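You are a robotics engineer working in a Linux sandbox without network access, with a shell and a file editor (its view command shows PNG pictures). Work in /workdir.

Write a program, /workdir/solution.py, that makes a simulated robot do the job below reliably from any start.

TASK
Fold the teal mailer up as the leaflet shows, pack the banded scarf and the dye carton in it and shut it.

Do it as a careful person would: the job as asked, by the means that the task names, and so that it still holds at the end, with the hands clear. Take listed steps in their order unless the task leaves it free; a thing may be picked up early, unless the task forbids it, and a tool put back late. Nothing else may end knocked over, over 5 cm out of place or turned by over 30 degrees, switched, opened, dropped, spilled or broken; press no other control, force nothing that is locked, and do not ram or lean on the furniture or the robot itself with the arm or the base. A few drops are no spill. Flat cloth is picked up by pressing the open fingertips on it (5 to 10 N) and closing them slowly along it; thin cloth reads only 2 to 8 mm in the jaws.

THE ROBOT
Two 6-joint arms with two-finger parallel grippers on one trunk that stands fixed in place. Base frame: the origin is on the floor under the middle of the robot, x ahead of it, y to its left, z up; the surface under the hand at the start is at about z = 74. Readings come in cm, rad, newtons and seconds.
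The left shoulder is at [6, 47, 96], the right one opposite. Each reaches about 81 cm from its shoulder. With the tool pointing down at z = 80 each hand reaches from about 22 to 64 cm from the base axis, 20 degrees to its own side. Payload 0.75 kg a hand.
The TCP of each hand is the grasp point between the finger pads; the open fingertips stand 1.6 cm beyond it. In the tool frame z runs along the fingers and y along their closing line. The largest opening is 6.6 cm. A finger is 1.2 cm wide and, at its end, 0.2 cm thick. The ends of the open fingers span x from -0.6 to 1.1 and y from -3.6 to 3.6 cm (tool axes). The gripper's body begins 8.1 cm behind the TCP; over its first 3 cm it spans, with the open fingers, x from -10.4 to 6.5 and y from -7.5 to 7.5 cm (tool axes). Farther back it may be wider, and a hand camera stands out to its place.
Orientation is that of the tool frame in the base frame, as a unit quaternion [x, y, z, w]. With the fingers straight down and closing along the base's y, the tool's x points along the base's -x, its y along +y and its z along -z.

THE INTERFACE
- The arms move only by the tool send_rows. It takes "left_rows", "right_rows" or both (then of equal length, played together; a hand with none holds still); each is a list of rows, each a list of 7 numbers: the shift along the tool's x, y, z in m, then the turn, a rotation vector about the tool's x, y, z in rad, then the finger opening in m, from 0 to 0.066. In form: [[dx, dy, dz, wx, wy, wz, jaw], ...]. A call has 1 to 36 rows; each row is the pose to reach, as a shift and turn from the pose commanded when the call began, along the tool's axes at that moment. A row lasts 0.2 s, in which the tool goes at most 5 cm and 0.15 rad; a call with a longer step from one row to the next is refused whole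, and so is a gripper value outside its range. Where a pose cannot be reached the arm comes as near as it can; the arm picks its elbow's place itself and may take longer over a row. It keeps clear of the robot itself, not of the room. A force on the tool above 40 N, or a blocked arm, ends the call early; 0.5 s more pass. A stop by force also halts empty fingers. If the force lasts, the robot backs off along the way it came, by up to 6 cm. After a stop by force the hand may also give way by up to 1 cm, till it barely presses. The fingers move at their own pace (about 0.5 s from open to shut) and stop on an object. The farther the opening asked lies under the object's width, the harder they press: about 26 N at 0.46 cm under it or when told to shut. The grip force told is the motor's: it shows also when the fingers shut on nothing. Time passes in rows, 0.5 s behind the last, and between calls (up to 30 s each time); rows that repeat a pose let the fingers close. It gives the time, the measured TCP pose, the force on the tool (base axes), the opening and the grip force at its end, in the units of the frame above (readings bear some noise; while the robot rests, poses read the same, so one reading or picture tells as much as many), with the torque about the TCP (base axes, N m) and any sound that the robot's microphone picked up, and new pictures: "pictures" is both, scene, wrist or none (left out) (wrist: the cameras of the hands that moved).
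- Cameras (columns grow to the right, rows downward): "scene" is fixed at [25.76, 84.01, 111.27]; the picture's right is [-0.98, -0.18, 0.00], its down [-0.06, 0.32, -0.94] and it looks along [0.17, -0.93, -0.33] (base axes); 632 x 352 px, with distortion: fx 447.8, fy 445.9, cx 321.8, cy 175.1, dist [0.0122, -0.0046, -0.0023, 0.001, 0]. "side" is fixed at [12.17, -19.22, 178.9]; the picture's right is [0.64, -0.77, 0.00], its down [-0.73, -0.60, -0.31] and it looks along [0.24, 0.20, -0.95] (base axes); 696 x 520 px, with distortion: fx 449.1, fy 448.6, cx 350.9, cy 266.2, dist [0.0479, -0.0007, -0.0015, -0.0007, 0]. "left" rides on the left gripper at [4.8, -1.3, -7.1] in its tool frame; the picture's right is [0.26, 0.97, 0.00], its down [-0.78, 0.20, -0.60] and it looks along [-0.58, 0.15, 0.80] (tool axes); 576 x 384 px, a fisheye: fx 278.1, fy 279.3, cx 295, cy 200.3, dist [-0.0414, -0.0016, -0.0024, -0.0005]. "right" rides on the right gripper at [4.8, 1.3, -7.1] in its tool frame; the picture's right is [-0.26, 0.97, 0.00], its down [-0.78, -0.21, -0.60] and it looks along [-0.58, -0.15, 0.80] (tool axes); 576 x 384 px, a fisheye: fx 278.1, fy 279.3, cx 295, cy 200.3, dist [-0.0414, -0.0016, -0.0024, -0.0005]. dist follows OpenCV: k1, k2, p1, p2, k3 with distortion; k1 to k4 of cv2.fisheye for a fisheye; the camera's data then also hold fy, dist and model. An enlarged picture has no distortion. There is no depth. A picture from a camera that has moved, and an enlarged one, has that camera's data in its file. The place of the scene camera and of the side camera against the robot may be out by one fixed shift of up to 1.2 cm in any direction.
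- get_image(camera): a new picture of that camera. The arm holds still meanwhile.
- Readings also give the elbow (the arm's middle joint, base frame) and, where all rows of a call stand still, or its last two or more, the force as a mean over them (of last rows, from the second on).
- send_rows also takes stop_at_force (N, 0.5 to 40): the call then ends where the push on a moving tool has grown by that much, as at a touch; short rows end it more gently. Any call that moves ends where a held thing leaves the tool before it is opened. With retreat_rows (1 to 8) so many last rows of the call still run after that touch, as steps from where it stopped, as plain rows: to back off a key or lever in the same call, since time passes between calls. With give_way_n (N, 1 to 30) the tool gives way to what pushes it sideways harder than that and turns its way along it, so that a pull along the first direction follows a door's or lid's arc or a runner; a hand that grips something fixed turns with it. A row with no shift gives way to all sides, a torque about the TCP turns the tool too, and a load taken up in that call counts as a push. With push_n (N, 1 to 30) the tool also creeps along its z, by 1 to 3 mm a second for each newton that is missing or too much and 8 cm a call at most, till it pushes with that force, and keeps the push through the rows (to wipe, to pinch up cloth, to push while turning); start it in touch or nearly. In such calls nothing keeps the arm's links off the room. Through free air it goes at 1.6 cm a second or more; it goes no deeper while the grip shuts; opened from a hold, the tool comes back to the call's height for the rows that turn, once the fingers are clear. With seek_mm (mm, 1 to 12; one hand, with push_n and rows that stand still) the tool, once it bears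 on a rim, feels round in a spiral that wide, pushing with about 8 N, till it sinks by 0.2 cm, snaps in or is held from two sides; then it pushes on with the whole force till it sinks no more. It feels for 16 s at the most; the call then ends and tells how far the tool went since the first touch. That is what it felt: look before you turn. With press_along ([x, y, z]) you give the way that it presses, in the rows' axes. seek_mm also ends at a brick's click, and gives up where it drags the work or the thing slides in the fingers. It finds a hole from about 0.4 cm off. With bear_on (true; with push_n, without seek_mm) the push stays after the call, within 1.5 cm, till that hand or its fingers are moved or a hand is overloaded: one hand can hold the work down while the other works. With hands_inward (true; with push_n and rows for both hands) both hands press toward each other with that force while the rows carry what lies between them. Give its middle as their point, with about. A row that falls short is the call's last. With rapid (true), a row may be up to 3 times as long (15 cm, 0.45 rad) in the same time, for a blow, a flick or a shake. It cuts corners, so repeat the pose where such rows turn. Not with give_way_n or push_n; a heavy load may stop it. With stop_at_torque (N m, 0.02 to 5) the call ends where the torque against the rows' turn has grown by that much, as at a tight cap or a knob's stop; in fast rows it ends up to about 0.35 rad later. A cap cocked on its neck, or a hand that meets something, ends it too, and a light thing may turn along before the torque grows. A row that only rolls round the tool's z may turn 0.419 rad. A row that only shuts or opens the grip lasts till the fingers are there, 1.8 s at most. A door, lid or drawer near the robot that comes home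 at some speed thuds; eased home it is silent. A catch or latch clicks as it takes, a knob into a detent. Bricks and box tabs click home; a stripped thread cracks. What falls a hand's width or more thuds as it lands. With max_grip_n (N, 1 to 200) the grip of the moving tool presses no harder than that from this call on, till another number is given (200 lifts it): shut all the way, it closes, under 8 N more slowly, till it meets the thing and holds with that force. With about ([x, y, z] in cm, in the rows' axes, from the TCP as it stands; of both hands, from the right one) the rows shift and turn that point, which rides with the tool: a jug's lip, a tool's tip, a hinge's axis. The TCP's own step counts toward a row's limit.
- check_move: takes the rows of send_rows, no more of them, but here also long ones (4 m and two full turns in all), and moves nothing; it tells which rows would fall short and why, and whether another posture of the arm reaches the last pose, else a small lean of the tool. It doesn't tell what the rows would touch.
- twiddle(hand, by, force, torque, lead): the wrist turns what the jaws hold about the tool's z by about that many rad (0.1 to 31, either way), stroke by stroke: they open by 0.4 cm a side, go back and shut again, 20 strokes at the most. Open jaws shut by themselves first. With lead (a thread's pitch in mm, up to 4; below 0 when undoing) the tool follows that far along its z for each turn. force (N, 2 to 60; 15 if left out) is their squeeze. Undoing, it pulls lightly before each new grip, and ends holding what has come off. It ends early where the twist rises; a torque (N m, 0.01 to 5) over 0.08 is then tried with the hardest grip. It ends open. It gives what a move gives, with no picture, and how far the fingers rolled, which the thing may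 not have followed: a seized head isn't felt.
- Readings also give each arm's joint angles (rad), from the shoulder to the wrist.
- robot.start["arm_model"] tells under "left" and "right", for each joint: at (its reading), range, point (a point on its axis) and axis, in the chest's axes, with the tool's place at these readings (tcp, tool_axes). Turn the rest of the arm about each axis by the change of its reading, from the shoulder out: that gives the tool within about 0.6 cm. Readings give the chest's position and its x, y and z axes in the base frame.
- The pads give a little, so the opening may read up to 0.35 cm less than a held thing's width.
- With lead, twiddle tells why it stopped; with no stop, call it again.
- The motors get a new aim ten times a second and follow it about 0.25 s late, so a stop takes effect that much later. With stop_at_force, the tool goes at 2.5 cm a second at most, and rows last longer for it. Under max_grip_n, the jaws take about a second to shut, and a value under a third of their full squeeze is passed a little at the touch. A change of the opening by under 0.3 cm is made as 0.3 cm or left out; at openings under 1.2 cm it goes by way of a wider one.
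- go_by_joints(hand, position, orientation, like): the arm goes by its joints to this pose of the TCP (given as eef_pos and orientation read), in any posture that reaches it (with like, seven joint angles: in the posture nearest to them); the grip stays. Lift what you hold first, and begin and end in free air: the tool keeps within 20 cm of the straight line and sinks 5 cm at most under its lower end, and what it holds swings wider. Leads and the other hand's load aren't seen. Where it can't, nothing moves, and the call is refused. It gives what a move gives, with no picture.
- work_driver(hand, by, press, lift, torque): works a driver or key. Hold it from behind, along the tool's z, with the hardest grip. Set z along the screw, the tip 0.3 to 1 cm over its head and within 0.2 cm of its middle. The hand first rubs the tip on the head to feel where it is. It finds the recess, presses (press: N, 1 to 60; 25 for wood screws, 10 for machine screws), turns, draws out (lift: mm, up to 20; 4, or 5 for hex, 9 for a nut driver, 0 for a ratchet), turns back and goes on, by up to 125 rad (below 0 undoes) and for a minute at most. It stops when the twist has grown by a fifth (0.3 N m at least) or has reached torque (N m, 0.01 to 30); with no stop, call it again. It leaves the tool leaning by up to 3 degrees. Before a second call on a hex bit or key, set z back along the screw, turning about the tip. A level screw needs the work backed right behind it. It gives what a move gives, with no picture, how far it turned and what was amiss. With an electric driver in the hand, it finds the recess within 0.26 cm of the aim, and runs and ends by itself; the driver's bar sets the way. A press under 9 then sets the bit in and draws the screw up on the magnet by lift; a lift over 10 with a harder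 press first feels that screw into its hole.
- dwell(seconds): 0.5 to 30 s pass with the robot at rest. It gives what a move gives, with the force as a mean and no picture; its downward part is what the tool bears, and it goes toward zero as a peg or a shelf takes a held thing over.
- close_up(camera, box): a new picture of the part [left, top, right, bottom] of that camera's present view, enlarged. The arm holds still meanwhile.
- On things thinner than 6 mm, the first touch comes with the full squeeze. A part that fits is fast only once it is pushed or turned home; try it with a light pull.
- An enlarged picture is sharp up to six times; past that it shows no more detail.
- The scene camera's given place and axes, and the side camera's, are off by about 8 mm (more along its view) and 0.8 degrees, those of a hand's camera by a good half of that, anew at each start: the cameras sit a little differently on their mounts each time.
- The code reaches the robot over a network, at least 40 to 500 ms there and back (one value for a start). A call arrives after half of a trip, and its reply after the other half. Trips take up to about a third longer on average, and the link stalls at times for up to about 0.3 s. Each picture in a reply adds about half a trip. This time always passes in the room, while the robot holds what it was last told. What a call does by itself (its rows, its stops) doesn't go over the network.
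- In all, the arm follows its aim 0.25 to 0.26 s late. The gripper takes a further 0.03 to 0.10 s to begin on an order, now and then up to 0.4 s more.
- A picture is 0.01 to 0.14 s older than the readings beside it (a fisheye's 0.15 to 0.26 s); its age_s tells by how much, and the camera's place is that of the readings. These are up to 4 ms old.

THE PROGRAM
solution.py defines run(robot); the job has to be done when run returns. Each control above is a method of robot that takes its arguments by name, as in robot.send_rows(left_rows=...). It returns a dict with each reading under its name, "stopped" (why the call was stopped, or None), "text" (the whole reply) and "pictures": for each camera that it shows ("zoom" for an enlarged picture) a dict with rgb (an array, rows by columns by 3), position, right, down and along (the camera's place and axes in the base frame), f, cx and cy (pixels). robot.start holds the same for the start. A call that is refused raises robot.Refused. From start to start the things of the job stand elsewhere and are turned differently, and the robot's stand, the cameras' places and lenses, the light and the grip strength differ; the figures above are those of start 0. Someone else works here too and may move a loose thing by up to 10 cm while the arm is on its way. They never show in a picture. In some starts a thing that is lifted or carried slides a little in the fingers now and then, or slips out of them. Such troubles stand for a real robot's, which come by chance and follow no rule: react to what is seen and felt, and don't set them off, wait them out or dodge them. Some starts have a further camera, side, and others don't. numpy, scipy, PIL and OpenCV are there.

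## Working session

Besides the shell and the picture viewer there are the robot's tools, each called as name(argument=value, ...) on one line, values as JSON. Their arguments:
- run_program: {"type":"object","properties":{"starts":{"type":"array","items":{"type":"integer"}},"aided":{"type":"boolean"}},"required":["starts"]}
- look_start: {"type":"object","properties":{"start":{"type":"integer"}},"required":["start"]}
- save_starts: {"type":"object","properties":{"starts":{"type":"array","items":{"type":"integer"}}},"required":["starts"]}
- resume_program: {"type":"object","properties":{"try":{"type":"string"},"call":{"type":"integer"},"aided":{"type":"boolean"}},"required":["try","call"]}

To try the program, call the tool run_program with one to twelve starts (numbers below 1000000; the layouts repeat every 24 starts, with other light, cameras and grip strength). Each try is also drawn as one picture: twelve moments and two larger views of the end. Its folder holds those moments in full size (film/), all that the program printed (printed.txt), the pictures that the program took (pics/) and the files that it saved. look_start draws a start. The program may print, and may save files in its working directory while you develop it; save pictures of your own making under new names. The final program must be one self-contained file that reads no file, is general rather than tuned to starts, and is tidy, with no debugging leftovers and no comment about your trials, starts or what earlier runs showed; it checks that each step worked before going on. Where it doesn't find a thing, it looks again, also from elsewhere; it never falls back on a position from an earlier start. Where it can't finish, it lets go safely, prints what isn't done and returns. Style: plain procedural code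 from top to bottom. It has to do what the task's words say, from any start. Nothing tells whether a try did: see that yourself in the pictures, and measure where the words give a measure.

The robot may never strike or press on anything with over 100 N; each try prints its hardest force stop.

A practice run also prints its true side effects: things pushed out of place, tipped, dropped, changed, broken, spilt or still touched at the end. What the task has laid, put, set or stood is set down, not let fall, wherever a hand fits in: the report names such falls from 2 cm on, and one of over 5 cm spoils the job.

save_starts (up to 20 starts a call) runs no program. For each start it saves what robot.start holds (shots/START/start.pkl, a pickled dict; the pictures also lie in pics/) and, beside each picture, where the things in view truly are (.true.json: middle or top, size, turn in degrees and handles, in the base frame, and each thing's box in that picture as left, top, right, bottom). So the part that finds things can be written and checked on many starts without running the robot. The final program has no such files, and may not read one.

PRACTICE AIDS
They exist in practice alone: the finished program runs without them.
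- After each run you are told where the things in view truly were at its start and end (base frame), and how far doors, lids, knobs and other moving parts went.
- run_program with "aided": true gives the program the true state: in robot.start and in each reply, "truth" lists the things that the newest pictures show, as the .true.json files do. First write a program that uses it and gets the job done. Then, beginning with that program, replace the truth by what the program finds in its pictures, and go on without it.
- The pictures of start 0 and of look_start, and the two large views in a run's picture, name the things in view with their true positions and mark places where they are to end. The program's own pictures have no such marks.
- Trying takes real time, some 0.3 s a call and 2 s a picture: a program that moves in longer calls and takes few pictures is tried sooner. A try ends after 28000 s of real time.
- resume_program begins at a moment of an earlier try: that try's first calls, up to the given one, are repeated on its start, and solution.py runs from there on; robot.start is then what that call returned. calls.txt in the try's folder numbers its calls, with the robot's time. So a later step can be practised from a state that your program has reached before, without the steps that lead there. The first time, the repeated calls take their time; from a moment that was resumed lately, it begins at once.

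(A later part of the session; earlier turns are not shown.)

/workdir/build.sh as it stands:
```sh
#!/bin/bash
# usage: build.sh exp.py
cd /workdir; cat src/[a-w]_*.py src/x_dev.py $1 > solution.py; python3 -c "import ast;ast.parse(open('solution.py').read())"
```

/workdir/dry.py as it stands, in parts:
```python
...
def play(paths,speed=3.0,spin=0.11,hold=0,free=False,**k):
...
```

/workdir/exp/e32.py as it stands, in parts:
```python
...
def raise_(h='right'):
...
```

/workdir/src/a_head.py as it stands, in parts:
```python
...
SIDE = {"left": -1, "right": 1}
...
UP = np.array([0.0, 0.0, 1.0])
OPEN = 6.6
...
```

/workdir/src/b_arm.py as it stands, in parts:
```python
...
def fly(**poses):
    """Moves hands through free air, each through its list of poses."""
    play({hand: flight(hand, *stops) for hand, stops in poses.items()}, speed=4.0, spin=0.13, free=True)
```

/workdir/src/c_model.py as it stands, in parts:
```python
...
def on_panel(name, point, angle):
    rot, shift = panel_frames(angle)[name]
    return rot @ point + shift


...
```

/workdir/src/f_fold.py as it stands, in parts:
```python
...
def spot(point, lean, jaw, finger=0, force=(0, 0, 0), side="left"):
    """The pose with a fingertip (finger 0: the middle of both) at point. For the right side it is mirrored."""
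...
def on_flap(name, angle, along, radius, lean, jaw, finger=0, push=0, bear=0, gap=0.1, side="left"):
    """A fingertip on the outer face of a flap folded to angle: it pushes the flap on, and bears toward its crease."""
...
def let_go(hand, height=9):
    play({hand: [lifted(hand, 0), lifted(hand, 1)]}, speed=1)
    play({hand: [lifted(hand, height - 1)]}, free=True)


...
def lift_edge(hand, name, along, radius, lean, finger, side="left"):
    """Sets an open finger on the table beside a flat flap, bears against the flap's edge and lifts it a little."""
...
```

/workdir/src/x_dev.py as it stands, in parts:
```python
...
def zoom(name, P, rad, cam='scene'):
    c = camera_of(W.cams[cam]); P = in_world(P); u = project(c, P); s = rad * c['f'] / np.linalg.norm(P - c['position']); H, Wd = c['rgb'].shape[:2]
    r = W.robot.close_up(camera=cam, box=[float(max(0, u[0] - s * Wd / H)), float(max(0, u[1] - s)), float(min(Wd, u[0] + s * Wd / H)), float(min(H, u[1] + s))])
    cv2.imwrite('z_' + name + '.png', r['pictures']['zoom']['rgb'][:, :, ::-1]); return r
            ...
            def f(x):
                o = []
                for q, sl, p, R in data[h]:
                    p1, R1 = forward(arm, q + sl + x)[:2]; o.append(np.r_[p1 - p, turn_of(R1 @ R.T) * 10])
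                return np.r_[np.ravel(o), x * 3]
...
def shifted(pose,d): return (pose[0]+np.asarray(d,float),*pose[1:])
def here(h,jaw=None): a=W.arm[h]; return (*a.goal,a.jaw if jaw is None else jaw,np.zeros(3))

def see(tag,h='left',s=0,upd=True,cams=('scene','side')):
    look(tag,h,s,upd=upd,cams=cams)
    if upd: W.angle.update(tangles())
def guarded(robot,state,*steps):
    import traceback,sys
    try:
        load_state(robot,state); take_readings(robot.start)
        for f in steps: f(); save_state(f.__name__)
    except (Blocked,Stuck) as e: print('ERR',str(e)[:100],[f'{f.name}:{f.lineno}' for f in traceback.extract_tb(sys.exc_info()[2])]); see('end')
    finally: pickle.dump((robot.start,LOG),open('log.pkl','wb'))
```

resume_program(try="053_start7", call=203, aided=true)

```text
start 7: the program ran to its end; ended at 359 s after 18 calls; force stops 0; side effects: order box front is still touched; order box right inner is still touched; picture: runs/054_start7/film.png
truly, at the start (base frame, cm): teal mailer middle [35.8, 9.8, 74.1], turned -86.0 degrees; banded scarf middle [40.0, -25.9, 75.8], turned 88.0 degrees; teal mailer inside top [36.2, 9.9, 74.3], turned -86.0 degrees; dye carton middle [49.9, -26.9, 75.8], turned 79.0 degrees; teal mailer left outer wall middle [34.9, 22.3, 74.1], turned to -0.0 degrees (shut 90.0, open 0.0); teal mailer left back ear middle [43.6, 21.9, 74.1], turned to 0.0 degrees (shut 90.0, open 0.0); teal mailer back wall middle [44.6, 10.5, 74.1], turned to -0.0 degrees (shut 90.0, open 0.0); teal mailer left wall top middle [34.6, 25.8, 74.1], turned to 0.0 degrees (shut 90.0, open 0.0); teal mailer left front ear middle [26.3, 20.6, 74.1], turned to -0.0 degrees (shut 90.0, open 0.0); teal mailer front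 wall middle [27.1, 9.2, 74.1], turned to 0.0 degrees (shut 90.0, open 0.0); teal mailer left inner wall middle [34.4, 29.2, 74.1], turned to 0.0 degrees (shut 90.0, open 0.0); teal mailer left lid wing middle [52.5, 21.6, 74.1], turned to 0.0 degrees (shut 90.0, open 0.0); teal mailer lid middle [53.2, 11.1, 74.1], turned to -0.0 degrees (shut 90.0, open 0.0); goods board middle [45.0, -26.4, 74.4], turned 84.0 degrees; teal mailer right back ear middle [45.3, -1.0, 74.1], turned to 0.0 degrees (shut 90.0, open 0.0); teal mailer right outer wall middle [36.7, -2.6, 74.1], turned to -0.0 degrees (shut 90.0, open 0.0)
truly, at the end (base frame, cm): teal mailer middle [36.4, 9.8, 74.2], turned -85.0 degrees; banded scarf middle [40.0, -25.9, 75.8], turned 88.0 degrees; teal mailer inside top [36.8, 9.9, 74.3], turned -85.0 degrees; dye carton middle [49.9, -26.9, 75.8], turned 79.0 degrees; teal mailer right outer wall middle [37.2, 0.5, 77.3], turned to 89.6 degrees (shut 90.0, open 0.0); teal mailer right inner wall middle [37.1, 1.6, 77.7], turned to 110.9 degrees (shut 90.0, open 0.0); teal mailer right wall top middle [37.1, 0.8, 80.6], turned to 59.9 degrees (shut 90.0, open 0.0); teal mailer left front ear middle [32.5, 18.4, 77.1], turned to 91.9 degrees (shut 90.0, open 0.0); teal mailer front wall middle [30.8, 9.3, 77.3], turned to 90.7 degrees (shut 90.0, open 0.0); teal mailer right back ear middle [40.7, 1.2, 77.5], turned to 89.4 degrees (shut 90.0, open 0.0); teal mailer left back ear middle [39.1, 19.1, 77.5], turned to 89.5 degrees (shut 90.0, open 0.0); teal mailer left outer wall middle [35.3, 22.3, 74.2], turned to 0.2 degrees (shut 90.0, open 0.0); teal mailer back wall middle [42.4, 10.4, 77.3], turned to 82.0 degrees (shut 90.0, open 0.0); teal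 mailer right lid wing middle [44.5, 0.0, 85.9], turned to -0.0 degrees (shut 90.0, open 0.0); teal mailer left wall top middle [34.9, 25.8, 74.2], turned to -0.9 degrees (shut 90.0, open 0.0); teal mailer lid middle [43.6, 10.5, 85.8], turned to 0.4 degrees (shut 90.0, open 0.0)
truly, parts that move: teal mailer left outer wall turns from 90 (shut) to 0 (open) degrees: -0 at the start, -0 to 0.3 on the way, 0.2 at the end; teal mailer left back ear turns from 90 (shut) to 0 (open) degrees: 0 at the start, 0 to 89.6 on the way, 89.5 at the end; teal mailer back wall turns from 90 (shut) to 0 (open) degrees: -0 at the start, -0 to 82.4 on the way, 82 at the end; teal mailer left wall top turns from 90 (shut) to 0 (open) degrees: 0 at the start, -1 to 0 on the way, -0.9 at the end; teal mailer left front ear turns from 90 (shut) to 0 (open) degrees: -0 at the start, -0 to 92.7 on the way, 91.9 at the end; teal mailer front wall turns from 90 (shut) to 0 (open) degrees: 0 at the start, 0 to 91.2 on the way, 90.7 at the end; teal mailer left inner wall turns from 90 (shut) to 0 (open) degrees: 0 at the start, 0 to 1.1 on the way, 0.9 at the end; teal mailer left lid wing turns from 90 (shut) to 0 (open) degrees: 0 at the start, -0.7 to 0 on the way, -0.7 at the end
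  TEXT taken
[346] up gf 1.0 r:tip [10.2 -1.1  4.2] F [ 2.  0. -6.] g 2.48 back=82 front=91 lbe=90 lfe=92 rbe=89 rfe=90 ri=101 ro=89 rt=57 | M [0.  0.1] yaw 1  
[350] grip gf 3.3 r:tip [ 9.5 -1.1  4.6] F [-13.   9.   0.] g 1.05 back=82 front=91 lbe=90 lfe=92 rbe=90 rfe=90 ri=117 ro=90 rt=58 | M [0.  0.1] yaw 1  
[352] down gf 13.2 r:tip [ 9.5 -1.1  3.3] F [ 3. -2. 16.] g 0.84 back=82 front=90 lbe=90 lfe=92 rbe=90 rfe=90 ri=115 ro=90 rt=65 | M [0.  0.2] yaw 1  
[354] down gf 14.6 r:tip [ 9.5 -1.   2.7] F [ 1.  0. 18.] g 0.9 back=82 front=90 lbe=90 lfe=92 rbe=90 rfe=90 ri=114 ro=90 rt=65 | M [0.  0.2] yaw 1  
[356] down gf 14.4 r:tip [ 9.5 -0.9  1.8] F [ 3. -1. 19.] g 0.9 back=82 front=91 lbe=90 lfe=92 rbe=90 rfe=90 ri=114 ro=90 rt=66 | M [0.  0.2] yaw 1  
[358] open gf 0.7 r:tip [10.3 -1.1  1.8] F [-1. -0. -7.] g 2.48 back=82 front=91 lbe=90 lfe=92 rbe=89 rfe=90 ri=111 ro=90 rt=60 | M [0.  0.2] yaw 1  
STATE slide clock 358.3
```

```bash
cd /workdir && grep -n " 3\(19\|20\|24\)\." runs/053_start7/calls.txt; cat > exp/e34.py <<'EOF'
def curl(a1,a2,a3): return {'left outer':a1,'left top':a2,'left inner':a3}
def L(t): return np.degrees(np.arctan2(6,t)),np.hypot(6,t),-90
Y=-0.8
def roll(h='right'):
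    n='left inner'; S=SIDE[h]; K=L(18)
    p=on_flap(n,curl(45,3,24),Y,6.0,K,5.5,1,gap=0,side=h)
    play({h:[shifted(p,-4.4*UP)]+[on_flap(n,curl(*a),Y,r,K,5.5,1,side=h) for a,r in (((62,5,25),1.3),((78,5,25),1.3),((90,5,25),1.3))]},speed=0.7); see('90',h,-S,upd=False)
    def at_(a,r,f,jaw=5.5): return spot(on_panel(n,np.array([-16.3-r,Y,-0.1]),curl(*a)),K,jaw,1,(f[0],0,-f[1]),side=h)
    play({h:[at_((91,15,40),1.3,(1,0.5)),at_((91,55,35),1.3,(1,2),4)]},speed=0.3); see('180',h,-S,upd=False)
    play({h:[at_((91,100,40),1.3,(0.5,4),3)]},speed=0.3); see('230',h,-S,upd=False)
    play({h:[at_((91,100,45),1.4,(0,4),1.7)]},speed=0.3); see('235',h,-S,upd=False)
def latch(h='right'):
    for z,j,t in ((4.3,1.4,8),(3.2,1.25,3),(2.2,1.0,0),(1.4,0.6,0)):
        play({h:[spot((-9,Y,z),L(t),j,force=(0,0,-3),side=h)]},speed=0.3); see('wipe',h,1,upd=False)
    play({h:[spot((-9,Y,1.6),L(0),2.5,side=h)]},hold=3); see('open',h,1,upd=False)
def run(robot): guarded(robot,'/workdir/runs/053_start7/raise_.state',roll,latch)
EOF
./build.sh exp/e34.py; python3 dry.py
```

```text
180:180 319.5 s send_rows
181:181 319.6 s get_image
182:182 319.9 s get_image
183:183 324.3 s send_rows
184:184 324.5 s get_image
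185:185 324.7 s get_image
time 18
```

resume_program(try="053_start7", call=182, aided=true)

```text
start 7: the program ran to its end; ended at 345 s after 29 calls; force stops 0; side effects: order box front is still touched; order box right inner is still touched; picture: runs/055_start7/film.png
truly, at the start (base frame, cm): teal mailer middle [35.8, 9.8, 74.1], turned -86.0 degrees; banded scarf middle [40.0, -25.9, 75.8], turned 88.0 degrees; teal mailer inside top [36.2, 9.9, 74.3], turned -86.0 degrees; dye carton middle [49.9, -26.9, 75.8], turned 79.0 degrees; teal mailer left outer wall middle [34.9, 22.3, 74.1], turned to -0.0 degrees (shut 90.0, open 0.0); teal mailer left back ear middle [43.6, 21.9, 74.1], turned to 0.0 degrees (shut 90.0, open 0.0); teal mailer back wall middle [44.6, 10.5, 74.1], turned to -0.0 degrees (shut 90.0, open 0.0); teal mailer left wall top middle [34.6, 25.8, 74.1], turned to 0.0 degrees (shut 90.0, open 0.0); teal mailer left front ear middle [26.3, 20.6, 74.1], turned to -0.0 degrees (shut 90.0, open 0.0); teal mailer front wall middle [27.1, 9.2, 74.1], turned to 0.0 degrees (shut 90.0, open 0.0); teal mailer left inner wall middle [34.4, 29.2, 74.1], turned to 0.0 degrees (shut 90.0, open 0.0); teal mailer left lid wing middle [52.5, 21.6, 74.1], turned to 0.0 degrees (shut 90.0, open 0.0); teal mailer lid middle [53.2, 11.1, 74.1], turned to -0.0 degrees (shut 90.0, open 0.0); goods board middle [45.0, -26.4, 74.4], turned 84.0 degrees; teal mailer right back ear middle [45.3, -1.0, 74.1], turned to 0.0 degrees (shut 90.0, open 0.0); teal mailer right outer wall middle [36.7, -2.6, 74.1], turned to -0.0 degrees (shut 90.0, open 0.0)
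truly, at the end (base frame, cm): teal mailer middle [36.2, 9.6, 74.2], turned -86.0 degrees; banded scarf middle [40.0, -25.9, 75.8], turned 88.0 degrees; teal mailer inside top [36.6, 9.7, 74.3], turned -86.0 degrees; dye carton middle [49.9, -26.9, 75.8], turned 79.0 degrees; teal mailer right outer wall middle [36.8, 0.3, 77.3], turned to 89.7 degrees (shut 90.0, open 0.0); teal mailer right inner wall middle [36.8, 1.3, 77.7], turned to 110.6 degrees (shut 90.0, open 0.0); teal mailer right wall top middle [36.8, 0.6, 80.6], turned to 63.1 degrees (shut 90.0, open 0.0); teal mailer left front ear middle [32.5, 18.3, 77.2], turned to 91.9 degrees (shut 90.0, open 0.0); teal mailer front wall middle [30.6, 9.3, 77.3], turned to 90.6 degrees (shut 90.0, open 0.0); teal mailer right back ear middle [40.4, 0.9, 77.5], turned to 89.5 degrees (shut 90.0, open 0.0); teal mailer left back ear middle [39.1, 18.9, 77.5], turned to 89.6 degrees (shut 90.0, open 0.0); teal mailer left outer wall middle [35.3, 22.1, 74.2], turned to 0.2 degrees (shut 90.0, open 0.0); teal mailer back wall middle [42.3, 10.1, 77.3], turned to 82.0 degrees (shut 90.0, open 0.0); teal mailer left wall top middle [35.1, 25.6, 74.2], turned to -0.9 degrees (shut 90.0, open 0.0); teal mailer right lid wing middle [44.2, -0.4, 85.9], turned to -0.0 degrees (shut 90.0, open 0.0); teal mailer lid middle [43.4, 10.1, 85.8], turned to 0.4 degrees (shut 90.0, open 0.0)
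truly, parts that move: teal mailer left outer wall turns from 90 (shut) to 0 (open) degrees: -0 at the start, -0 to 0.3 on the way, 0.2 at the end; teal mailer left back ear turns from 90 (shut) to 0 (open) degrees: 0 at the start, 0 to 89.6 on the way, 89.6 at the end; teal mailer back wall turns from 90 (shut) to 0 (open) degrees: -0 at the start, -0 to 82.4 on the way, 82 at the end; teal mailer left wall top turns from 90 (shut) to 0 (open) degrees: 0 at the start, -1 to 0 on the way, -0.9 at the end; teal mailer left front ear turns from 90 (shut) to 0 (open) degrees: -0 at the start, -0 to 92.7 on the way, 91.9 at the end; teal mailer front wall turns from 90 (shut) to 0 (open) degrees: 0 at the start, 0 to 91.2 on the way, 90.6 at the end; teal mailer left inner wall turns from 90 (shut) to 0 (open) degrees: 0 at the start, 0 to 1.1 on the way, 0.9 at the end; teal mailer left lid wing turns from 90 (shut) to 0 (open) degrees: 0 at the start, -0.7 to 0 on the way, -0.7 at the end
  TEXT taken
[324] 90 gf 0.0 r:tip [ 9.  -1.   8.1] F [13. -8.  2.] g 5.52 back=80 front=91 lbe=90 lfe=92 rbe=91 rfe=96 ri=26 ro=90 rt=4 | M [0.  0.1] yaw 1  
[328] 180 gf 0.0 r:tip [ 7.5 -0.9  7. ] F [11. -7.  6.] g 3.94 back=80 front=91 lbe=90 lfe=92 rbe=93 rfe=101 ri=39 ro=91 rt=55 | M [0.  0.1] yaw 1  
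[330] 230 gf 1.8 r:tip [ 7.2 -1.1  5. ] F [ 7. -8.  7.] g 3.1 back=81 front=91 lbe=90 lfe=92 rbe=89 rfe=94 ri=77 ro=88 rt=72 | M [0.  0.1] yaw 1  
  TEXT stopped in row 2 (right hand): the held thing left the tool; the commanded pose is now the measured one
[333] 235 gf 4.8 r:tip [ 7.9 -1.2  4.4] F [ 4. -3.  8.] g 1.61 back=81 front=91 lbe=90 lfe=92 rbe=89 rfe=92 ri=95 ro=89 rt=70 | M [ 0.1 -0. ] yaw -0  
STATE roll clock 333.1
  TEXT stopped in row 3 (right hand): the held thing left the tool; the commanded pose is now the measured one
[336] wipe gf 1.8 r:tip [ 9.7 -1.4  3.3] F [-1. -2.  4.] g 1.36 back=82 front=91 lbe=90 lfe=92 rbe=90 rfe=90 ri=104 ro=89 rt=69 | M [ 0.2 -0.1] yaw -0  
[339] wipe gf 0.9 r:tip [10.  -1.5  2.1] F [ 12. -11.   3.] g 1.36 back=82 front=91 lbe=90 lfe=92 rbe=90 rfe=90 ri=112 ro=90 rt=67 | M [ 0.2 -0.1] yaw -0  
[341] wipe gf 1.3 r:tip [ 9.9 -1.5  1.1] F [ 13. -10.   4.] g 1.08 back=82 front=91 lbe=90 lfe=92 rbe=90 rfe=90 ri=114 ro=90 rt=65 | M [ 0.3 -0.1] yaw -0  
[342] wipe gf 19.5 r:tip [ 9.5 -1.2  1. ] F [ 4. -4. 12.] g 0.84 back=82 front=91 lbe=90 lfe=92 rbe=90 rfe=90 ri=115 ro=90 rt=65 | M [ 0.1 -0. ] yaw -0  
[345] open gf 0.2 r:tip [10.7 -1.3  0.8] F [ 0. -0. -7.] g 2.54 back=82 front=91 lbe=90 lfe=92 rbe=90 rfe=90 ri=111 ro=90 rt=63 | M [ 0.2 -0. ] yaw -0  
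STATE latch clock 344.6
```

```bash
cd /workdir && cat > exp/e34.py <<'EOF'
def curl(a1,a2,a3): return {'left outer':a1,'left top':a2,'left inner':a3}
def L(t): return np.degrees(np.arctan2(6,t)),np.hypot(6,t),-90
Y=-0.8
def roll(h='right'):
    n='left inner'; S=SIDE[h]; K=L(18)
    p=on_flap(n,curl(45,3,24),Y,6.0,K,5.5,1,gap=0,side=h)
    play({h:[shifted(p,-4.4*UP)]+[on_flap(n,curl(*a),Y,r,K,5.5,1,side=h) for a,r in (((62,5,25),0.6),((78,5,25),0.6),((90,5,25),0.6))]},speed=0.7); see('90',h,-S,upd=False)
    def at_(a,r,f,jaw=5.5): return spot(on_panel(n,np.array([-16.3-r,Y,-0.1]),curl(*a)),K,jaw,1,(f[0],0,-f[1]),side=h)
    play({h:[at_((91,20,35),0.5,(3,1)),at_((91,55,30),0.4,(3,3),4)]},speed=0.3); see('180',h,-S,upd=False)
    play({h:[at_((91,90,30),0.2,(1,6),3)]},speed=0.3); see('210',h,-S,upd=False)
    play({h:[at_((91,90,30),0.2,(1,12),3)]},speed=0.3,hold=10); see('210',h,-S,upd=False)
    play({h:[at_((91,90,35),0.8,(0,2),2.0),at_((91,90,50),1.4,(0,2),1.7)]},speed=0.3); see('235',h,-S,upd=False)
def latch(h='right'):
    for z,j,t in ((4.3,1.4,8),(3.2,1.25,3),(2.2,1.0,0),(1.4,0.6,0)):
        play({h:[spot((-9,Y,z),L(t),j,force=(0,0,-3),side=h)]},speed=0.3); see('wipe',h,1,upd=False)
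    play({h:[spot((-9,Y,1.6),L(0),2.5,side=h)]},hold=3); see('open',h,1,upd=False)
def run(robot): guarded(robot,'/workdir/runs/053_start7/raise_.state',roll,latch)
EOF
./build.sh exp/e34.py; python3 dry.py
```

```text
time 23
```

resume_program(try="053_start7", call=182, aided=true)

```text
start 7: the program ran to its end; ended at 345 s after 24 calls; force stops 1, the hardest at 40 N; side effects: order box front is still touched; order box right side is still touched; order box right inner is still touched; picture: runs/056_start7/film.png
truly, at the start (base frame, cm): teal mailer middle [35.8, 9.8, 74.1], turned -86.0 degrees; banded scarf middle [40.0, -25.9, 75.8], turned 88.0 degrees; teal mailer inside top [36.2, 9.9, 74.3], turned -86.0 degrees; dye carton middle [49.9, -26.9, 75.8], turned 79.0 degrees; teal mailer left outer wall middle [34.9, 22.3, 74.1], turned to -0.0 degrees (shut 90.0, open 0.0); teal mailer left back ear middle [43.6, 21.9, 74.1], turned to 0.0 degrees (shut 90.0, open 0.0); teal mailer back wall middle [44.6, 10.5, 74.1], turned to -0.0 degrees (shut 90.0, open 0.0); teal mailer left wall top middle [34.6, 25.8, 74.1], turned to 0.0 degrees (shut 90.0, open 0.0); teal mailer left front ear middle [26.3, 20.6, 74.1], turned to -0.0 degrees (shut 90.0, open 0.0); teal mailer front wall middle [27.1, 9.2, 74.1], turned to 0.0 degrees (shut 90.0, open 0.0); teal mailer left inner wall middle [34.4, 29.2, 74.1], turned to 0.0 degrees (shut 90.0, open 0.0); teal mailer left lid wing middle [52.5, 21.6, 74.1], turned to 0.0 degrees (shut 90.0, open 0.0); teal mailer lid middle [53.2, 11.1, 74.1], turned to -0.0 degrees (shut 90.0, open 0.0); goods board middle [45.0, -26.4, 74.4], turned 84.0 degrees; teal mailer right back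 ear middle [45.3, -1.0, 74.1], turned to 0.0 degrees (shut 90.0, open 0.0); teal mailer right outer wall middle [36.7, -2.6, 74.1], turned to -0.0 degrees (shut 90.0, open 0.0)
truly, at the end (base frame, cm): teal mailer middle [36.3, 9.9, 74.1], turned -85.0 degrees; banded scarf middle [40.0, -25.9, 75.8], turned 88.0 degrees; teal mailer inside top [36.7, 9.9, 74.3], turned -85.0 degrees; dye carton middle [49.9, -26.9, 75.8], turned 79.0 degrees; teal mailer right wall top middle [37.1, 1.0, 80.4], turned to 92.9 degrees (shut 90.0, open 0.0); teal mailer right inner wall middle [37.0, 2.3, 77.5], turned to 68.4 degrees (shut 90.0, open 0.0); teal mailer right outer wall middle [37.1, 0.6, 77.3], turned to 90.3 degrees (shut 90.0, open 0.0); teal mailer right front ear middle [34.0, 0.6, 77.1], turned to 90.0 degrees (shut 90.0, open 0.0); teal mailer left front ear middle [32.5, 18.5, 77.1], turned to 91.9 degrees (shut 90.0, open 0.0); teal mailer front wall middle [30.8, 9.4, 77.3], turned to 90.9 degrees (shut 90.0, open 0.0); teal mailer right back ear middle [40.5, 1.2, 77.4], turned to 89.9 degrees (shut 90.0, open 0.0); teal mailer left back ear middle [39.0, 19.1, 77.4], turned to 89.6 degrees (shut 90.0, open 0.0); teal mailer left outer wall middle [35.2, 22.3, 74.2], turned to 0.2 degrees (shut 90.0, open 0.0); teal mailer right lid wing middle [43.9, 0.0, 85.9], turned to -0.0 degrees (shut 90.0, open 0.0); teal mailer back wall middle [42.2, 10.4, 77.3], turned to 84.9 degrees (shut 90.0, open 0.0); teal mailer left wall top middle [34.9, 25.8, 74.2], turned to -0.9 degrees (shut 90.0, open 0.0)
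truly, parts that move: teal mailer left outer wall turns from 90 (shut) to 0 (open) degrees: -0 at the start, -0 to 0.3 on the way, 0.2 at the end; teal mailer left back ear turns from 90 (shut) to 0 (open) degrees: 0 at the start, 0 to 89.6 on the way, 89.6 at the end; teal mailer back wall turns from 90 (shut) to 0 (open) degrees: -0 at the start, -0 to 85.9 on the way, 84.9 at the end; teal mailer left wall top turns from 90 (shut) to 0 (open) degrees: 0 at the start, -0.9 to 0 on the way, -0.9 at the end; teal mailer left front ear turns from 90 (shut) to 0 (open) degrees: -0 at the start, -0 to 92 on the way, 91.9 at the end; teal mailer front wall turns from 90 (shut) to 0 (open) degrees: 0 at the start, 0 to 90.9 on the way, 90.9 at the end; teal mailer left inner wall turns from 90 (shut) to 0 (open) degrees: 0 at the start, 0 to 0 on the way, 0 at the end; teal mailer left lid wing turns from 90 (shut) to 0 (open) degrees: 0 at the start, 0 to 0 on the way, 0 at the end
  TEXT taken
[324] 90 gf 0.0 r:tip [ 9.3 -0.9  7.6] F [13. -8.  2.] g 5.52 back=80 front=91 lbe=90 lfe=92 rbe=91 rfe=96 ri=24 ro=90 rt=3 | M [0.  0.1] yaw 1  
[327] 180 gf 0.0 r:tip [ 8.4 -0.9  7.1] F [17. -9.  8.] g 3.88 back=80 front=91 lbe=90 lfe=92 rbe=95 rfe=112 ri=28 ro=91 rt=55 | M [0.  0.1] yaw 1  
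[330] 210 gf 0.3 r:tip [ 8.3 -0.9  6.8] F [ 14. -10.  19.] g 2.94 back=81 front=91 lbe=90 lfe=92 rbe=96 rfe=111 ri=30 ro=91 rt=75 | M [0.  0.1] yaw 1  
[334] 210 gf 2.0 r:tip [ 8.3 -0.9  6.7] F [ 8. -3. 26.] g 3.01 back=83 front=91 lbe=90 lfe=92 rbe=97 rfe=111 ri=30 ro=91 rt=85 | M [0.  0.1] yaw 1  
[338] 235 gf 10.3 r:tip [ 7.7 -0.8  5.8] F [ 17. -12.  16.] g 1.58 back=84 front=91 lbe=90 lfe=92 rbe=94 rfe=98 ri=51 ro=91 rt=91 | M [-0.1  0.1] yaw 1  
STATE roll clock 338.2
[340] wipe gf 7.6 r:tip [ 9.4 -0.9  4.5] F [ 9. -7.  9.] g 1.49 back=86 front=91 lbe=90 lfe=92 rbe=89 rfe=90 ri=63 ro=89 rt=98 | M [0.  0.1] yaw 1  
[342] wipe gf 19.7 r:tip [ 9.5 -0.8  4.5] F [ 16. -13.  19.] g 1.49 back=86 front=91 lbe=90 lfe=92 rbe=89 rfe=90 ri=63 ro=89 rt=98 | M [0.  0.1] yaw 1  
  TEXT stopped in row 4 (right hand): the force on the tool passed its limit at 40 N (the readings are from after the stop); the commanded pose is now the measured one
ERR stopped in row 4 (right hand): the force on the tool passed its limit at 40 N (the readings are from ['guarded:644', 'latch:661', 'play:207']
[345] end gf 32.4 l:tip [-3.7 -5.4  2.8] F [-1. -1.  4.] g 0.19 back=85 front=91 lbe=90 lfe=92 rbe=90 rfe=90 ri=68 ro=90 rt=93 | M [-0.1  0.1] yaw 1 STOP stopped in row 4 (right hand): the force on the tool passed its limit at 40 N (the reading
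```

```bash
cd /workdir && grep -n " 338\." runs/056_start7/calls.txt; cat > exp/e35.py <<'EOF'
def curl(a1,a2,a3): return {'left outer':a1,'left top':a2,'left inner':a3}
def L(t): return np.degrees(np.arctan2(6,t)),np.hypot(6,t),-90
Y=-0.8
def latch(h='right'):
    n='left inner'; S=SIDE[h]
    def astride(a,r1,r2,gap=0.1):
        A=on_panel('left outer',np.array([-9.33-r1,Y,-gap]),curl(*a)); B=on_panel(n,np.array([-16.3-r2,Y,-0.1]),curl(*a)); d=B-A
        return spot(B,L(np.degrees(np.arctan2(d[2],d[0]))),min(np.linalg.norm(d)-0.2,OPEN),1,side=h)
    play({h:[astride((90,88,45),3.0,3.2),astride((90,88,55),2.0,4.6)]},speed=0.5); see('233',h,-S,upd=False)
    for z,j in ((1.9,2.4),(2.0,1.8),(2.1,1.3),(2.1,0.8)):
        play({h:[spot((-9.5+j/2,Y,z),L(0),j,side=h)]},speed=0.3,hold=1); see('shut',h,1,upd=False)
    play({h:[spot((-9,Y,1.4),L(0),0.8,force=(0,0,-5),side=h)]},speed=0.3); see('down',h,1,upd=False)
    play({h:[spot((-9,Y,1.6),L(0),2.5,side=h)]},hold=3); see('open',h,1,upd=False)
def run(robot): guarded(robot,'/workdir/runs/056_start7/roll.state',latch)
EOF
./build.sh exp/e35.py; python3 dry.py
```

```text
195:195 338.2 s send_rows
196:196 338.3 s get_image
197:197 338.6 s get_image
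guarded:644 latch:657 :: r HAND 3.5
guarded:644 latch:657 :: r HAND 3.6
time 11
```

resume_program(try="056_start7", call=197, aided=true)

```text
start 7: the program ran to its end; ended at 356 s after 23 calls; force stops 0; side effects: order box front is still touched; picture: runs/057_start7/film.png
truly, at the start (base frame, cm): teal mailer middle [35.8, 9.8, 74.1], turned -86.0 degrees; banded scarf middle [40.0, -25.9, 75.8], turned 88.0 degrees; teal mailer inside top [36.2, 9.9, 74.3], turned -86.0 degrees; dye carton middle [49.9, -26.9, 75.8], turned 79.0 degrees; teal mailer left outer wall middle [34.9, 22.3, 74.1], turned to -0.0 degrees (shut 90.0, open 0.0); teal mailer left back ear middle [43.6, 21.9, 74.1], turned to 0.0 degrees (shut 90.0, open 0.0); teal mailer back wall middle [44.6, 10.5, 74.1], turned to -0.0 degrees (shut 90.0, open 0.0); teal mailer left wall top middle [34.6, 25.8, 74.1], turned to 0.0 degrees (shut 90.0, open 0.0); teal mailer left front ear middle [26.3, 20.6, 74.1], turned to -0.0 degrees (shut 90.0, open 0.0); teal mailer front wall middle [27.1, 9.2, 74.1], turned to 0.0 degrees (shut 90.0, open 0.0); teal mailer left inner wall middle [34.4, 29.2, 74.1], turned to 0.0 degrees (shut 90.0, open 0.0); teal mailer left lid wing middle [52.5, 21.6, 74.1], turned to 0.0 degrees (shut 90.0, open 0.0); teal mailer lid middle [53.2, 11.1, 74.1], turned to -0.0 degrees (shut 90.0, open 0.0); goods board middle [45.0, -26.4, 74.4], turned 84.0 degrees; teal mailer right back ear middle [45.3, -1.0, 74.1], turned to 0.0 degrees (shut 90.0, open 0.0); teal mailer right outer wall middle [36.7, -2.6, 74.1], turned to -0.0 degrees (shut 90.0, open 0.0)
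truly, at the end (base frame, cm): teal mailer middle [36.4, 9.9, 74.2], turned -85.0 degrees; banded scarf middle [40.0, -25.9, 75.8], turned 88.0 degrees; teal mailer inside top [36.8, 9.9, 74.3], turned -85.0 degrees; dye carton middle [49.9, -26.9, 75.8], turned 79.0 degrees; teal mailer right front ear middle [34.0, 0.6, 77.1], turned to 89.5 degrees (shut 90.0, open 0.0); teal mailer right outer wall middle [37.2, 0.5, 77.3], turned to 89.7 degrees (shut 90.0, open 0.0); teal mailer right inner wall middle [37.1, 1.2, 77.5], turned to 102.8 degrees (shut 90.0, open 0.0); teal mailer right wall top middle [37.1, 0.9, 80.5], turned to 76.4 degrees (shut 90.0, open 0.0); teal mailer left front ear middle [32.6, 18.5, 77.1], turned to 91.9 degrees (shut 90.0, open 0.0); teal mailer front wall middle [30.8, 9.4, 77.3], turned to 90.6 degrees (shut 90.0, open 0.0); teal mailer right back ear middle [40.6, 1.2, 77.5], turned to 89.6 degrees (shut 90.0, open 0.0); teal mailer left back ear middle [39.2, 19.1, 77.5], turned to 89.5 degrees (shut 90.0, open 0.0); teal mailer left outer wall middle [35.4, 22.3, 74.2], turned to 0.2 degrees (shut 90.0, open 0.0); teal mailer back wall middle [42.4, 10.3, 77.3], turned to 82.9 degrees (shut 90.0, open 0.0); teal mailer left wall top middle [35.1, 25.8, 74.2], turned to -0.9 degrees (shut 90.0, open 0.0); teal mailer right lid wing middle [44.3, -0.1, 85.9], turned to -0.0 degrees (shut 90.0, open 0.0)
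truly, parts that move: teal mailer left outer wall turns from 90 (shut) to 0 (open) degrees: -0 at the start, -0 to 0.3 on the way, 0.2 at the end; teal mailer left back ear turns from 90 (shut) to 0 (open) degrees: 0 at the start, 0 to 89.6 on the way, 89.5 at the end; teal mailer back wall turns from 90 (shut) to 0 (open) degrees: -0 at the start, -0 to 85.3 on the way, 82.9 at the end; teal mailer left wall top turns from 90 (shut) to 0 (open) degrees: 0 at the start, -0.9 to 0 on the way, -0.9 at the end; teal mailer left front ear turns from 90 (shut) to 0 (open) degrees: -0 at the start, -0 to 92 on the way, 91.9 at the end; teal mailer front wall turns from 90 (shut) to 0 (open) degrees: 0 at the start, 0 to 90.9 on the way, 90.6 at the end; teal mailer left inner wall turns from 90 (shut) to 0 (open) degrees: 0 at the start, 0 to 0 on the way, 0 at the end; teal mailer left lid wing turns from 90 (shut) to 0 (open) degrees: 0 at the start, 0 to 0 on the way, 0 at the end
  TEXT taken
[341] 233 gf 0.8 r:tip [ 5.6 -0.9  3.2] F [14. -8.  4.] g 3.78 back=84 front=91 lbe=90 lfe=92 rbe=90 rfe=94 ri=51 ro=88 rt=92 | M [-0.1  0.1] yaw 1  
[343] shut gf 13.4 r:tip [ 9.5 -0.7  2.3] F [ 17. -11.   7.] g 2.26 back=85 front=91 lbe=90 lfe=92 rbe=90 rfe=91 ri=67 ro=89 rt=95 | M [-0.1  0.2] yaw 1  
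  TEXT stopped in row 3 (right hand): the held thing left the tool; the commanded pose is now the measured one
[346] shut gf 0.2 r:tip [ 9.5 -0.7  2.3] F [-15.  10.  -0.] g 1.83 back=82 front=91 lbe=90 lfe=92 rbe=89 rfe=90 ri=92 ro=89 rt=77 | M [-0.1  0.2] yaw 1  
  TEXT stopped in row 2 (right hand): the held thing left the tool; the commanded pose is now the measured one
[350] shut gf 0.0 r:tip [ 9.6 -0.7  2.1] F [-1.  1. -5.] g 1.33 back=82 front=91 lbe=90 lfe=92 rbe=90 rfe=90 ri=109 ro=90 rt=70 | M [-0.1  0.2] yaw 1  
[351] shut gf 12.9 r:tip [ 9.4 -0.8  2.1] F [-19.  11.  -0.] g 0.87 back=82 front=91 lbe=90 lfe=92 rbe=90 rfe=90 ri=110 ro=90 rt=70 | M [-0.1  0.2] yaw 1  
[353] down gf 14.2 r:tip [ 9.5 -0.7  1.5] F [ 9. -6. 18.] g 0.9 back=83 front=91 lbe=90 lfe=92 rbe=90 rfe=90 ri=105 ro=90 rt=76 | M [-0.1  0.2] yaw 1  
[355] open gf 0.0 r:tip [10.6 -1.   0.8] F [-4.  2. -6.] g 2.48 back=83 front=91 lbe=90 lfe=92 rbe=90 rfe=90 ri=103 ro=90 rt=76 | M [-0.1  0.2] yaw 1  
STATE latch clock 355.4
```

```bash
cd /workdir && tail -3 runs/057_start7/calls.txt; cat > exp/e36.py <<'EOF'
def L(t): return np.degrees(np.arctan2(6,t)),np.hypot(6,t),-90
Y=-0.8
def press(h='right'):
    play({h:[spot((-9,Y,8.5),L(0),2.5,side=h)]},speed=2,free=True); see('up',h,1,upd=False)
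    play({h:[spot((-8.8,Y,8),L(5),0,side=h),spot((-8.8,Y,7.3),L(5),0,side=h)]},speed=0.5,free=True)
    for f in (4,8,12):
        play({h:[spot((-8.8,Y,6.6),L(5),0,force=(0,0,-f),side=h)]},speed=0.3,hold=3); see('press',h,upd=False)
    let_go(h,4); see('off',h,upd=False)
    play({'left':[here('left',3.5)]},hold=2); let_go('left',10); see('free',h)
    zoom('wall',(8,0,3),8,'side')
def run(robot): guarded(robot,'/workdir/runs/057_start7/latch.state',press)
EOF
./build.sh exp/e36.py
```

```text
218 355.4 s send_rows
219 355.6 s get_image
220 355.9 s get_image
```

resume_program(try="057_start7", call=220, aided=true)

```text
start 7: the program ran to its end; ended at 375 s after 23 calls; force stops 0; side effects: none; picture: runs/058_start7/film.png
truly, at the start (base frame, cm): teal mailer middle [35.8, 9.8, 74.1], turned -86.0 degrees; banded scarf middle [40.0, -25.9, 75.8], turned 88.0 degrees; teal mailer inside top [36.2, 9.9, 74.3], turned -86.0 degrees; dye carton middle [49.9, -26.9, 75.8], turned 79.0 degrees; teal mailer left outer wall middle [34.9, 22.3, 74.1], turned to -0.0 degrees (shut 90.0, open 0.0); teal mailer left back ear middle [43.6, 21.9, 74.1], turned to 0.0 degrees (shut 90.0, open 0.0); teal mailer back wall middle [44.6, 10.5, 74.1], turned to -0.0 degrees (shut 90.0, open 0.0); teal mailer left wall top middle [34.6, 25.8, 74.1], turned to 0.0 degrees (shut 90.0, open 0.0); teal mailer left front ear middle [26.3, 20.6, 74.1], turned to -0.0 degrees (shut 90.0, open 0.0); teal mailer front wall middle [27.1, 9.2, 74.1], turned to 0.0 degrees (shut 90.0, open 0.0); teal mailer left inner wall middle [34.4, 29.2, 74.1], turned to 0.0 degrees (shut 90.0, open 0.0); teal mailer left lid wing middle [52.5, 21.6, 74.1], turned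 to 0.0 degrees (shut 90.0, open 0.0); teal mailer lid middle [53.2, 11.1, 74.1], turned to -0.0 degrees (shut 90.0, open 0.0); goods board middle [45.0, -26.4, 74.4], turned 84.0 degrees; teal mailer right back ear middle [45.3, -1.0, 74.1], turned to 0.0 degrees (shut 90.0, open 0.0); teal mailer right outer wall middle [36.7, -2.6, 74.1], turned to -0.0 degrees (shut 90.0, open 0.0)
truly, at the end (base frame, cm): teal mailer middle [36.4, 9.9, 74.1], turned -85.0 degrees; banded scarf middle [40.0, -25.9, 75.8], turned 88.0 degrees; teal mailer inside top [36.8, 9.9, 74.3], turned -85.0 degrees; dye carton middle [49.9, -26.9, 75.8], turned 79.0 degrees; teal mailer right wall top middle [37.1, 0.9, 80.5], turned to 86.6 degrees (shut 90.0, open 0.0); teal mailer right lid wing middle [43.3, -0.1, 86.0], turned to -0.0 degrees (shut 90.0, open 0.0); teal mailer right inner wall middle [37.1, 1.3, 77.4], turned to 92.7 degrees (shut 90.0, open 0.0); teal mailer right outer wall middle [37.2, 0.5, 77.3], turned to 89.6 degrees (shut 90.0, open 0.0); teal mailer right front ear middle [34.0, 0.6, 77.1], turned to 89.5 degrees (shut 90.0, open 0.0); teal mailer right back ear middle [40.4, 1.2, 77.3], turned to 89.5 degrees (shut 90.0, open 0.0); teal mailer lid middle [42.5, 10.4, 85.9], turned to 0.2 degrees (shut 90.0, open 0.0); teal mailer left lid wing middle [41.6, 20.9, 86.0], turned to -0.7 degrees (shut 90.0, open 0.0); teal mailer left front ear middle [32.6, 18.5, 77.1], turned to 91.9 degrees (shut 90.0, open 0.0); teal mailer front wall middle [30.8, 9.4, 77.3], turned to 90.5 degrees (shut 90.0, open 0.0); teal mailer tuck flap middle [42.7, 10.4, 94.2], turned to -0.0 degrees (shut 90.0, open 0.0); teal mailer back wall middle [42.2, 10.3, 77.3], turned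 to 87.9 degrees (shut 90.0, open 0.0)
truly, parts that move: teal mailer left outer wall turns from 90 (shut) to 0 (open) degrees: -0 at the start, -0 to 0.3 on the way, 0.2 at the end; teal mailer left back ear turns from 90 (shut) to 0 (open) degrees: 0 at the start, 0 to 89.6 on the way, 89.5 at the end; teal mailer back wall turns from 90 (shut) to 0 (open) degrees: -0 at the start, -0 to 87.9 on the way, 87.9 at the end; teal mailer left wall top turns from 90 (shut) to 0 (open) degrees: 0 at the start, -0.9 to 0 on the way, -0.9 at the end; teal mailer left front ear turns from 90 (shut) to 0 (open) degrees: -0 at the start, -0 to 91.9 on the way, 91.9 at the end; teal mailer front wall turns from 90 (shut) to 0 (open) degrees: 0 at the start, 0 to 90.9 on the way, 90.5 at the end; teal mailer left inner wall turns from 90 (shut) to 0 (open) degrees: 0 at the start, 0 to 0 on the way, 0 at the end; teal mailer left lid wing turns from 90 (shut) to 0 (open) degrees: 0 at the start, -0.7 to 0 on the way, -0.7 at the end
  TEXT taken
[357] up gf 0.0 r:tip [10.6 -0.8  7.9] F [ 3.  0. -6.] g 2.48 back=83 front=91 lbe=90 lfe=92 rbe=90 rfe=90 ri=103 ro=90 rt=76 | M [-0.1  0.2] yaw 1  
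  TEXT heard: click, click
[362] press gf 25.3 r:tip [ 8.9 -0.8  6.7] F [-0. -0. 20.] g 0.0 back=86 front=90 lbe=90 lfe=92 rbe=91 rfe=90 ri=99 ro=90 rt=80 | M [-0.1  0.2] yaw 1  
[364] press gf 25.6 r:tip [ 8.9 -0.7  6.7] F [ 9. -7. 23.] g 0.0 back=87 front=90 lbe=90 lfe=92 rbe=91 rfe=90 ri=99 ro=90 rt=80 | M [-0.1  0.2] yaw 1  
[367] press gf 24.8 r:tip [ 8.8 -0.8  6.7] F [-0.  0. 31.] g 0.0 back=88 front=90 lbe=90 lfe=92 rbe=90 rfe=90 ri=94 ro=90 rt=86 | M [-0.1  0.2] yaw 1  
[370] off gf 25.6 r:tip [ 9.3 -0.9 10.4] F [ 1. -1. -7.] g 0.0 back=88 front=90 lbe=90 lfe=92 rbe=90 rfe=90 ri=93 ro=90 rt=87 | M [-0.1  0.2] yaw 1  
[374] free gf 25.1 r:tip [ 9.2 -0.8 10.7] F [-1.  1. -6.] g 0.0 back=88 front=90 lfe=92 rbe=90 rfe=90 ri=93 ro=90 rt=87 | M [-0.1  0.2] yaw 1  
STATE press clock 373.8
```

```bash
cd /workdir && tail -3 runs/058_start7/calls.txt; cat > exp/e37.py <<'EOF'
def curl(a1,a2,a3): return {'left outer':a1,'left top':a2,'left inner':a3}
def L(t): return np.degrees(np.arctan2(6,t)),np.hypot(6,t),-90
Y=-0.8
def grip_side(h):
    fly(**{h:[spot((-9,0,10),L(0),3.5,side=h)]})
    play({h:[spot((-9,0,4.5),L(0),3.5,side=h)]},speed=1,free=True)
    play({h:[spot((-9,0,4.5),L(0),0,side=h)]},hold=3); play({h:[spot((-9,0,4.5),L(0),0,force=(0,0,-5),side=h)]},speed=0.5); see('grip',h)
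def hold_r():
    fly(left=[spot((-14,-3,14),(0,5,-45),6.0,-1),spot((-22,0,12),(0,5,-90),6.0,-1)]); grip_side('right')
def raise_(h='left'):
    n='left inner'; S=SIDE[h]
    lift_edge(h,n,Y,6.0,(0,5,-90),-1,side=h)
    def at_end(a,depth,lean,bear=0,out=0,jaw=6.0,s=-1):
        p,R,j,f=on_flap(n,curl(*a),Y,6.0+out,lean,jaw,s,bear=bear,gap=0,side=h)
        return p-depth*UP,R,j,f
    play({h:[at_end((0,a,b),0,(0,t,-90),f) for a,b,t,f in ((12,14,8,5),(13,32,14,4),(13,47,18,4))]},speed=0.5)
    K=(0,20,-90)
    play({h:[at_end((0,13,44),0,K,0,0.5),at_end((0,10,35),0,K,0,1.6),spot((-23.3,Y,3),K,6.0,-1,side=h)]},speed=1)
    play({h:[spot((-23.3,Y,3),K,0,-1,side=h)]},hold=2)
    play({h:[spot((-22.8,Y,0.6),K,0,1,side=h)]},speed=0.7,free=True); see('rest',h,-S,upd=False)
    play({h:[spot((-22.1,Y,0.6),K,0,1,side=h)]+[at_end(a,d,K,jaw=0,s=1) for a,d in (((2,8,30),2.3),((20,8,33),2.0),((45,8,33),1.7))]},speed=0.6)
    play({h:[on_flap(n,curl(a,7,30),Y,4.4,K,j,1,side=h) for a,j in ((62,3),(82,5.5))]},speed=1); see('82',h,-S,upd=False)
    play({h:[on_flap(n,curl(60,3,25),Y,4.4,K,5.5,1,side=h),at_end((45,0,19),1.5,K,0,0,5.5,1),at_end((33,0,19),1.0,K,0,0,5.5,1),at_end((34,0,19),4.0,K,0,0,5.5,1)]},speed=1.2,free=True); see('rest',h,-S,upd=False)
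def roll(h='left'):
    n='left inner'; S=SIDE[h]; K=L(18)
    p=on_flap(n,curl(45,3,24),Y,6.0,K,5.5,1,gap=0,side=h)
    play({h:[shifted(p,-4.4*UP)]+[on_flap(n,curl(*a),Y,r,K,5.5,1,side=h) for a,r in (((62,5,25),0.6),((78,5,25),0.6),((90,5,25),0.6))]},speed=0.7); see('90',h,-S,upd=False)
    def at_(a,r,f,jaw=5.5): return spot(on_panel(n,np.array([-16.3-r,Y,-0.1]),curl(*a)),K,jaw,1,(f[0],0,-f[1]),side=h)
    play({h:[at_((91,20,35),0.5,(3,1)),at_((91,55,30),0.4,(3,3),4),at_((91,90,30),0.2,(1,6),3),at_((91,90,30),0.2,(1,9),3)]},speed=0.3,hold=6); see('210',h,-S,upd=False)
    play({h:[at_((91,90,35),0.8,(0,2),2.0),at_((91,90,50),1.4,(0,2),1.7)]},speed=0.3); see('235',h,-S,upd=False)
def latch(h='left'):
    n='left inner'; S=SIDE[h]
    def astride(a,r1,r2,gap=0.1):
        A=on_panel('left outer',np.array([-9.33-r1,Y,-gap]),curl(*a)); B=on_panel(n,np.array([-16.3-r2,Y,-0.1]),curl(*a)); d=B-A
        return spot(B,L(np.degrees(np.arctan2(d[2],d[0]))),min(np.linalg.norm(d)-0.2,OPEN),1,side=h)
    play({h:[astride((90,88,45),3.0,3.2),astride((90,88,55),2.0,4.6)]},speed=0.5); see('233',h,-S,upd=False)
    play({h:[spot((-9.5+j/2,Y,z),L(0),j,side=h) for z,j in ((2.0,2.6),(2.3,2.0),(2.5,1.4),(2.5,0.8))]},speed=0.2,hold=2); see('shut',h,1,upd=False)
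    play({h:[spot((-9,Y,1.4),L(0),0.8,force=(0,0,-5),side=h)]},speed=0.3); see('down',h,1,upd=False)
    play({h:[spot((-9,Y,1.6),L(0),2.5,side=h)]},hold=3); see('open',h,1,upd=False)
def press(h='left'):
    play({h:[spot((-9,Y,8.5),L(0),2.5,side=h)]},speed=2,free=True)
    play({h:[spot((-8.8,Y,8),L(5),0,side=h),spot((-8.8,Y,7.3),L(5),0,side=h)]},speed=0.5,free=True)
    play({h:[spot((-8.8,Y,6.6),L(5),0,force=(0,0,-f),side=h) for f in (0,10)]},speed=0.3,hold=3); see('press',h,upd=False)
    let_go(h,6); see('off',h)
def run(robot): guarded(robot,'/workdir/runs/058_start7/press.state',hold_r,raise_,roll,latch,press)
EOF
./build.sh exp/e37.py; python3 dry.py
```

```text
241 374.0 s get_image
242 374.3 s get_image
243 374.5 s close_up
guarded:644 hold_r:655 grip_side:651 :: r cam/tuck 0.9
guarded:644 hold_r:655 grip_side:652 :: r cam/lid 0.7, r cam/tuck 0.9, r cam/rw 0.7
bite 3
guarded:644 raise_:662 :: l q6 -171.4
guarded:644 raise_:664 left UNREACHABLE
ERR a pose is out of the arm's reach ['guarded:644', 'raise_:664', 'play:23', 'motor_rows:172']
time 29
```

View /workdir/runs/058_start7/z_wall.png

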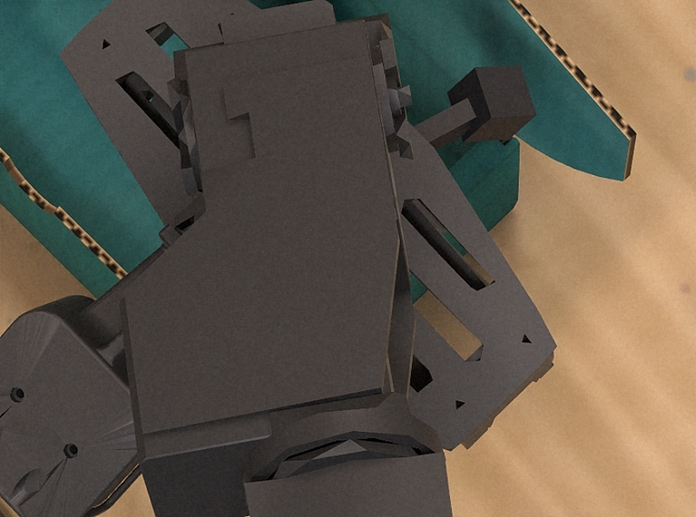

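```bash
cd /workdir && python3 - <<'EOF'
s=open('exp/e37.py').read()
s=s.replace("(0,5,-90),-1,side=h)","(0,5,-72),-1,side=h)").replace("(0,t,-90),f)","(0,t,-68),f)").replace("K=(0,20,-90)","K=(0,20,-66)").replace("(0,5,-90),6.0,-1)]); grip","(0,5,-72),6.0,-1)]); grip")
s=s.replace("spot((-9,0,","spot((-9,-1.5,")
s=s.replace("play({h:[shifted(p,-4.4*UP)]+[on_flap(n,curl(*a),Y,r,K,5.5,1,side=h) for a,r in (((62,5,25),0.6),((78,5,25),0.6),((90,5,25),0.6))]}","play({h:[shifted(p,-4.4*UP)]+[on_flap(n,curl(*a),Y,0.6,(*K[:2],ho),5.5,1,side=h) for a,ho in (((62,5,25),-75),((78,5,25),-80),((90,5,25),-85))]}")
s=s.replace("p=on_flap(n,curl(45,3,24),Y,6.0,K,5.5","p=on_flap(n,curl(45,3,24),Y,6.0,(*K[:2],-68),5.5")
s=s.replace("K=L(18)","K=(*L(18)[:2],-85)")
open('exp/e37.py','w').write(s)
EOF
./build.sh exp/e37.py; python3 dry.py
```

```text
bite 3
guarded:644 raise_:665 left UNREACHABLE
ERR a pose is out of the arm's reach ['guarded:644', 'raise_:665', 'play:23', 'motor_rows:172']
time 30
```

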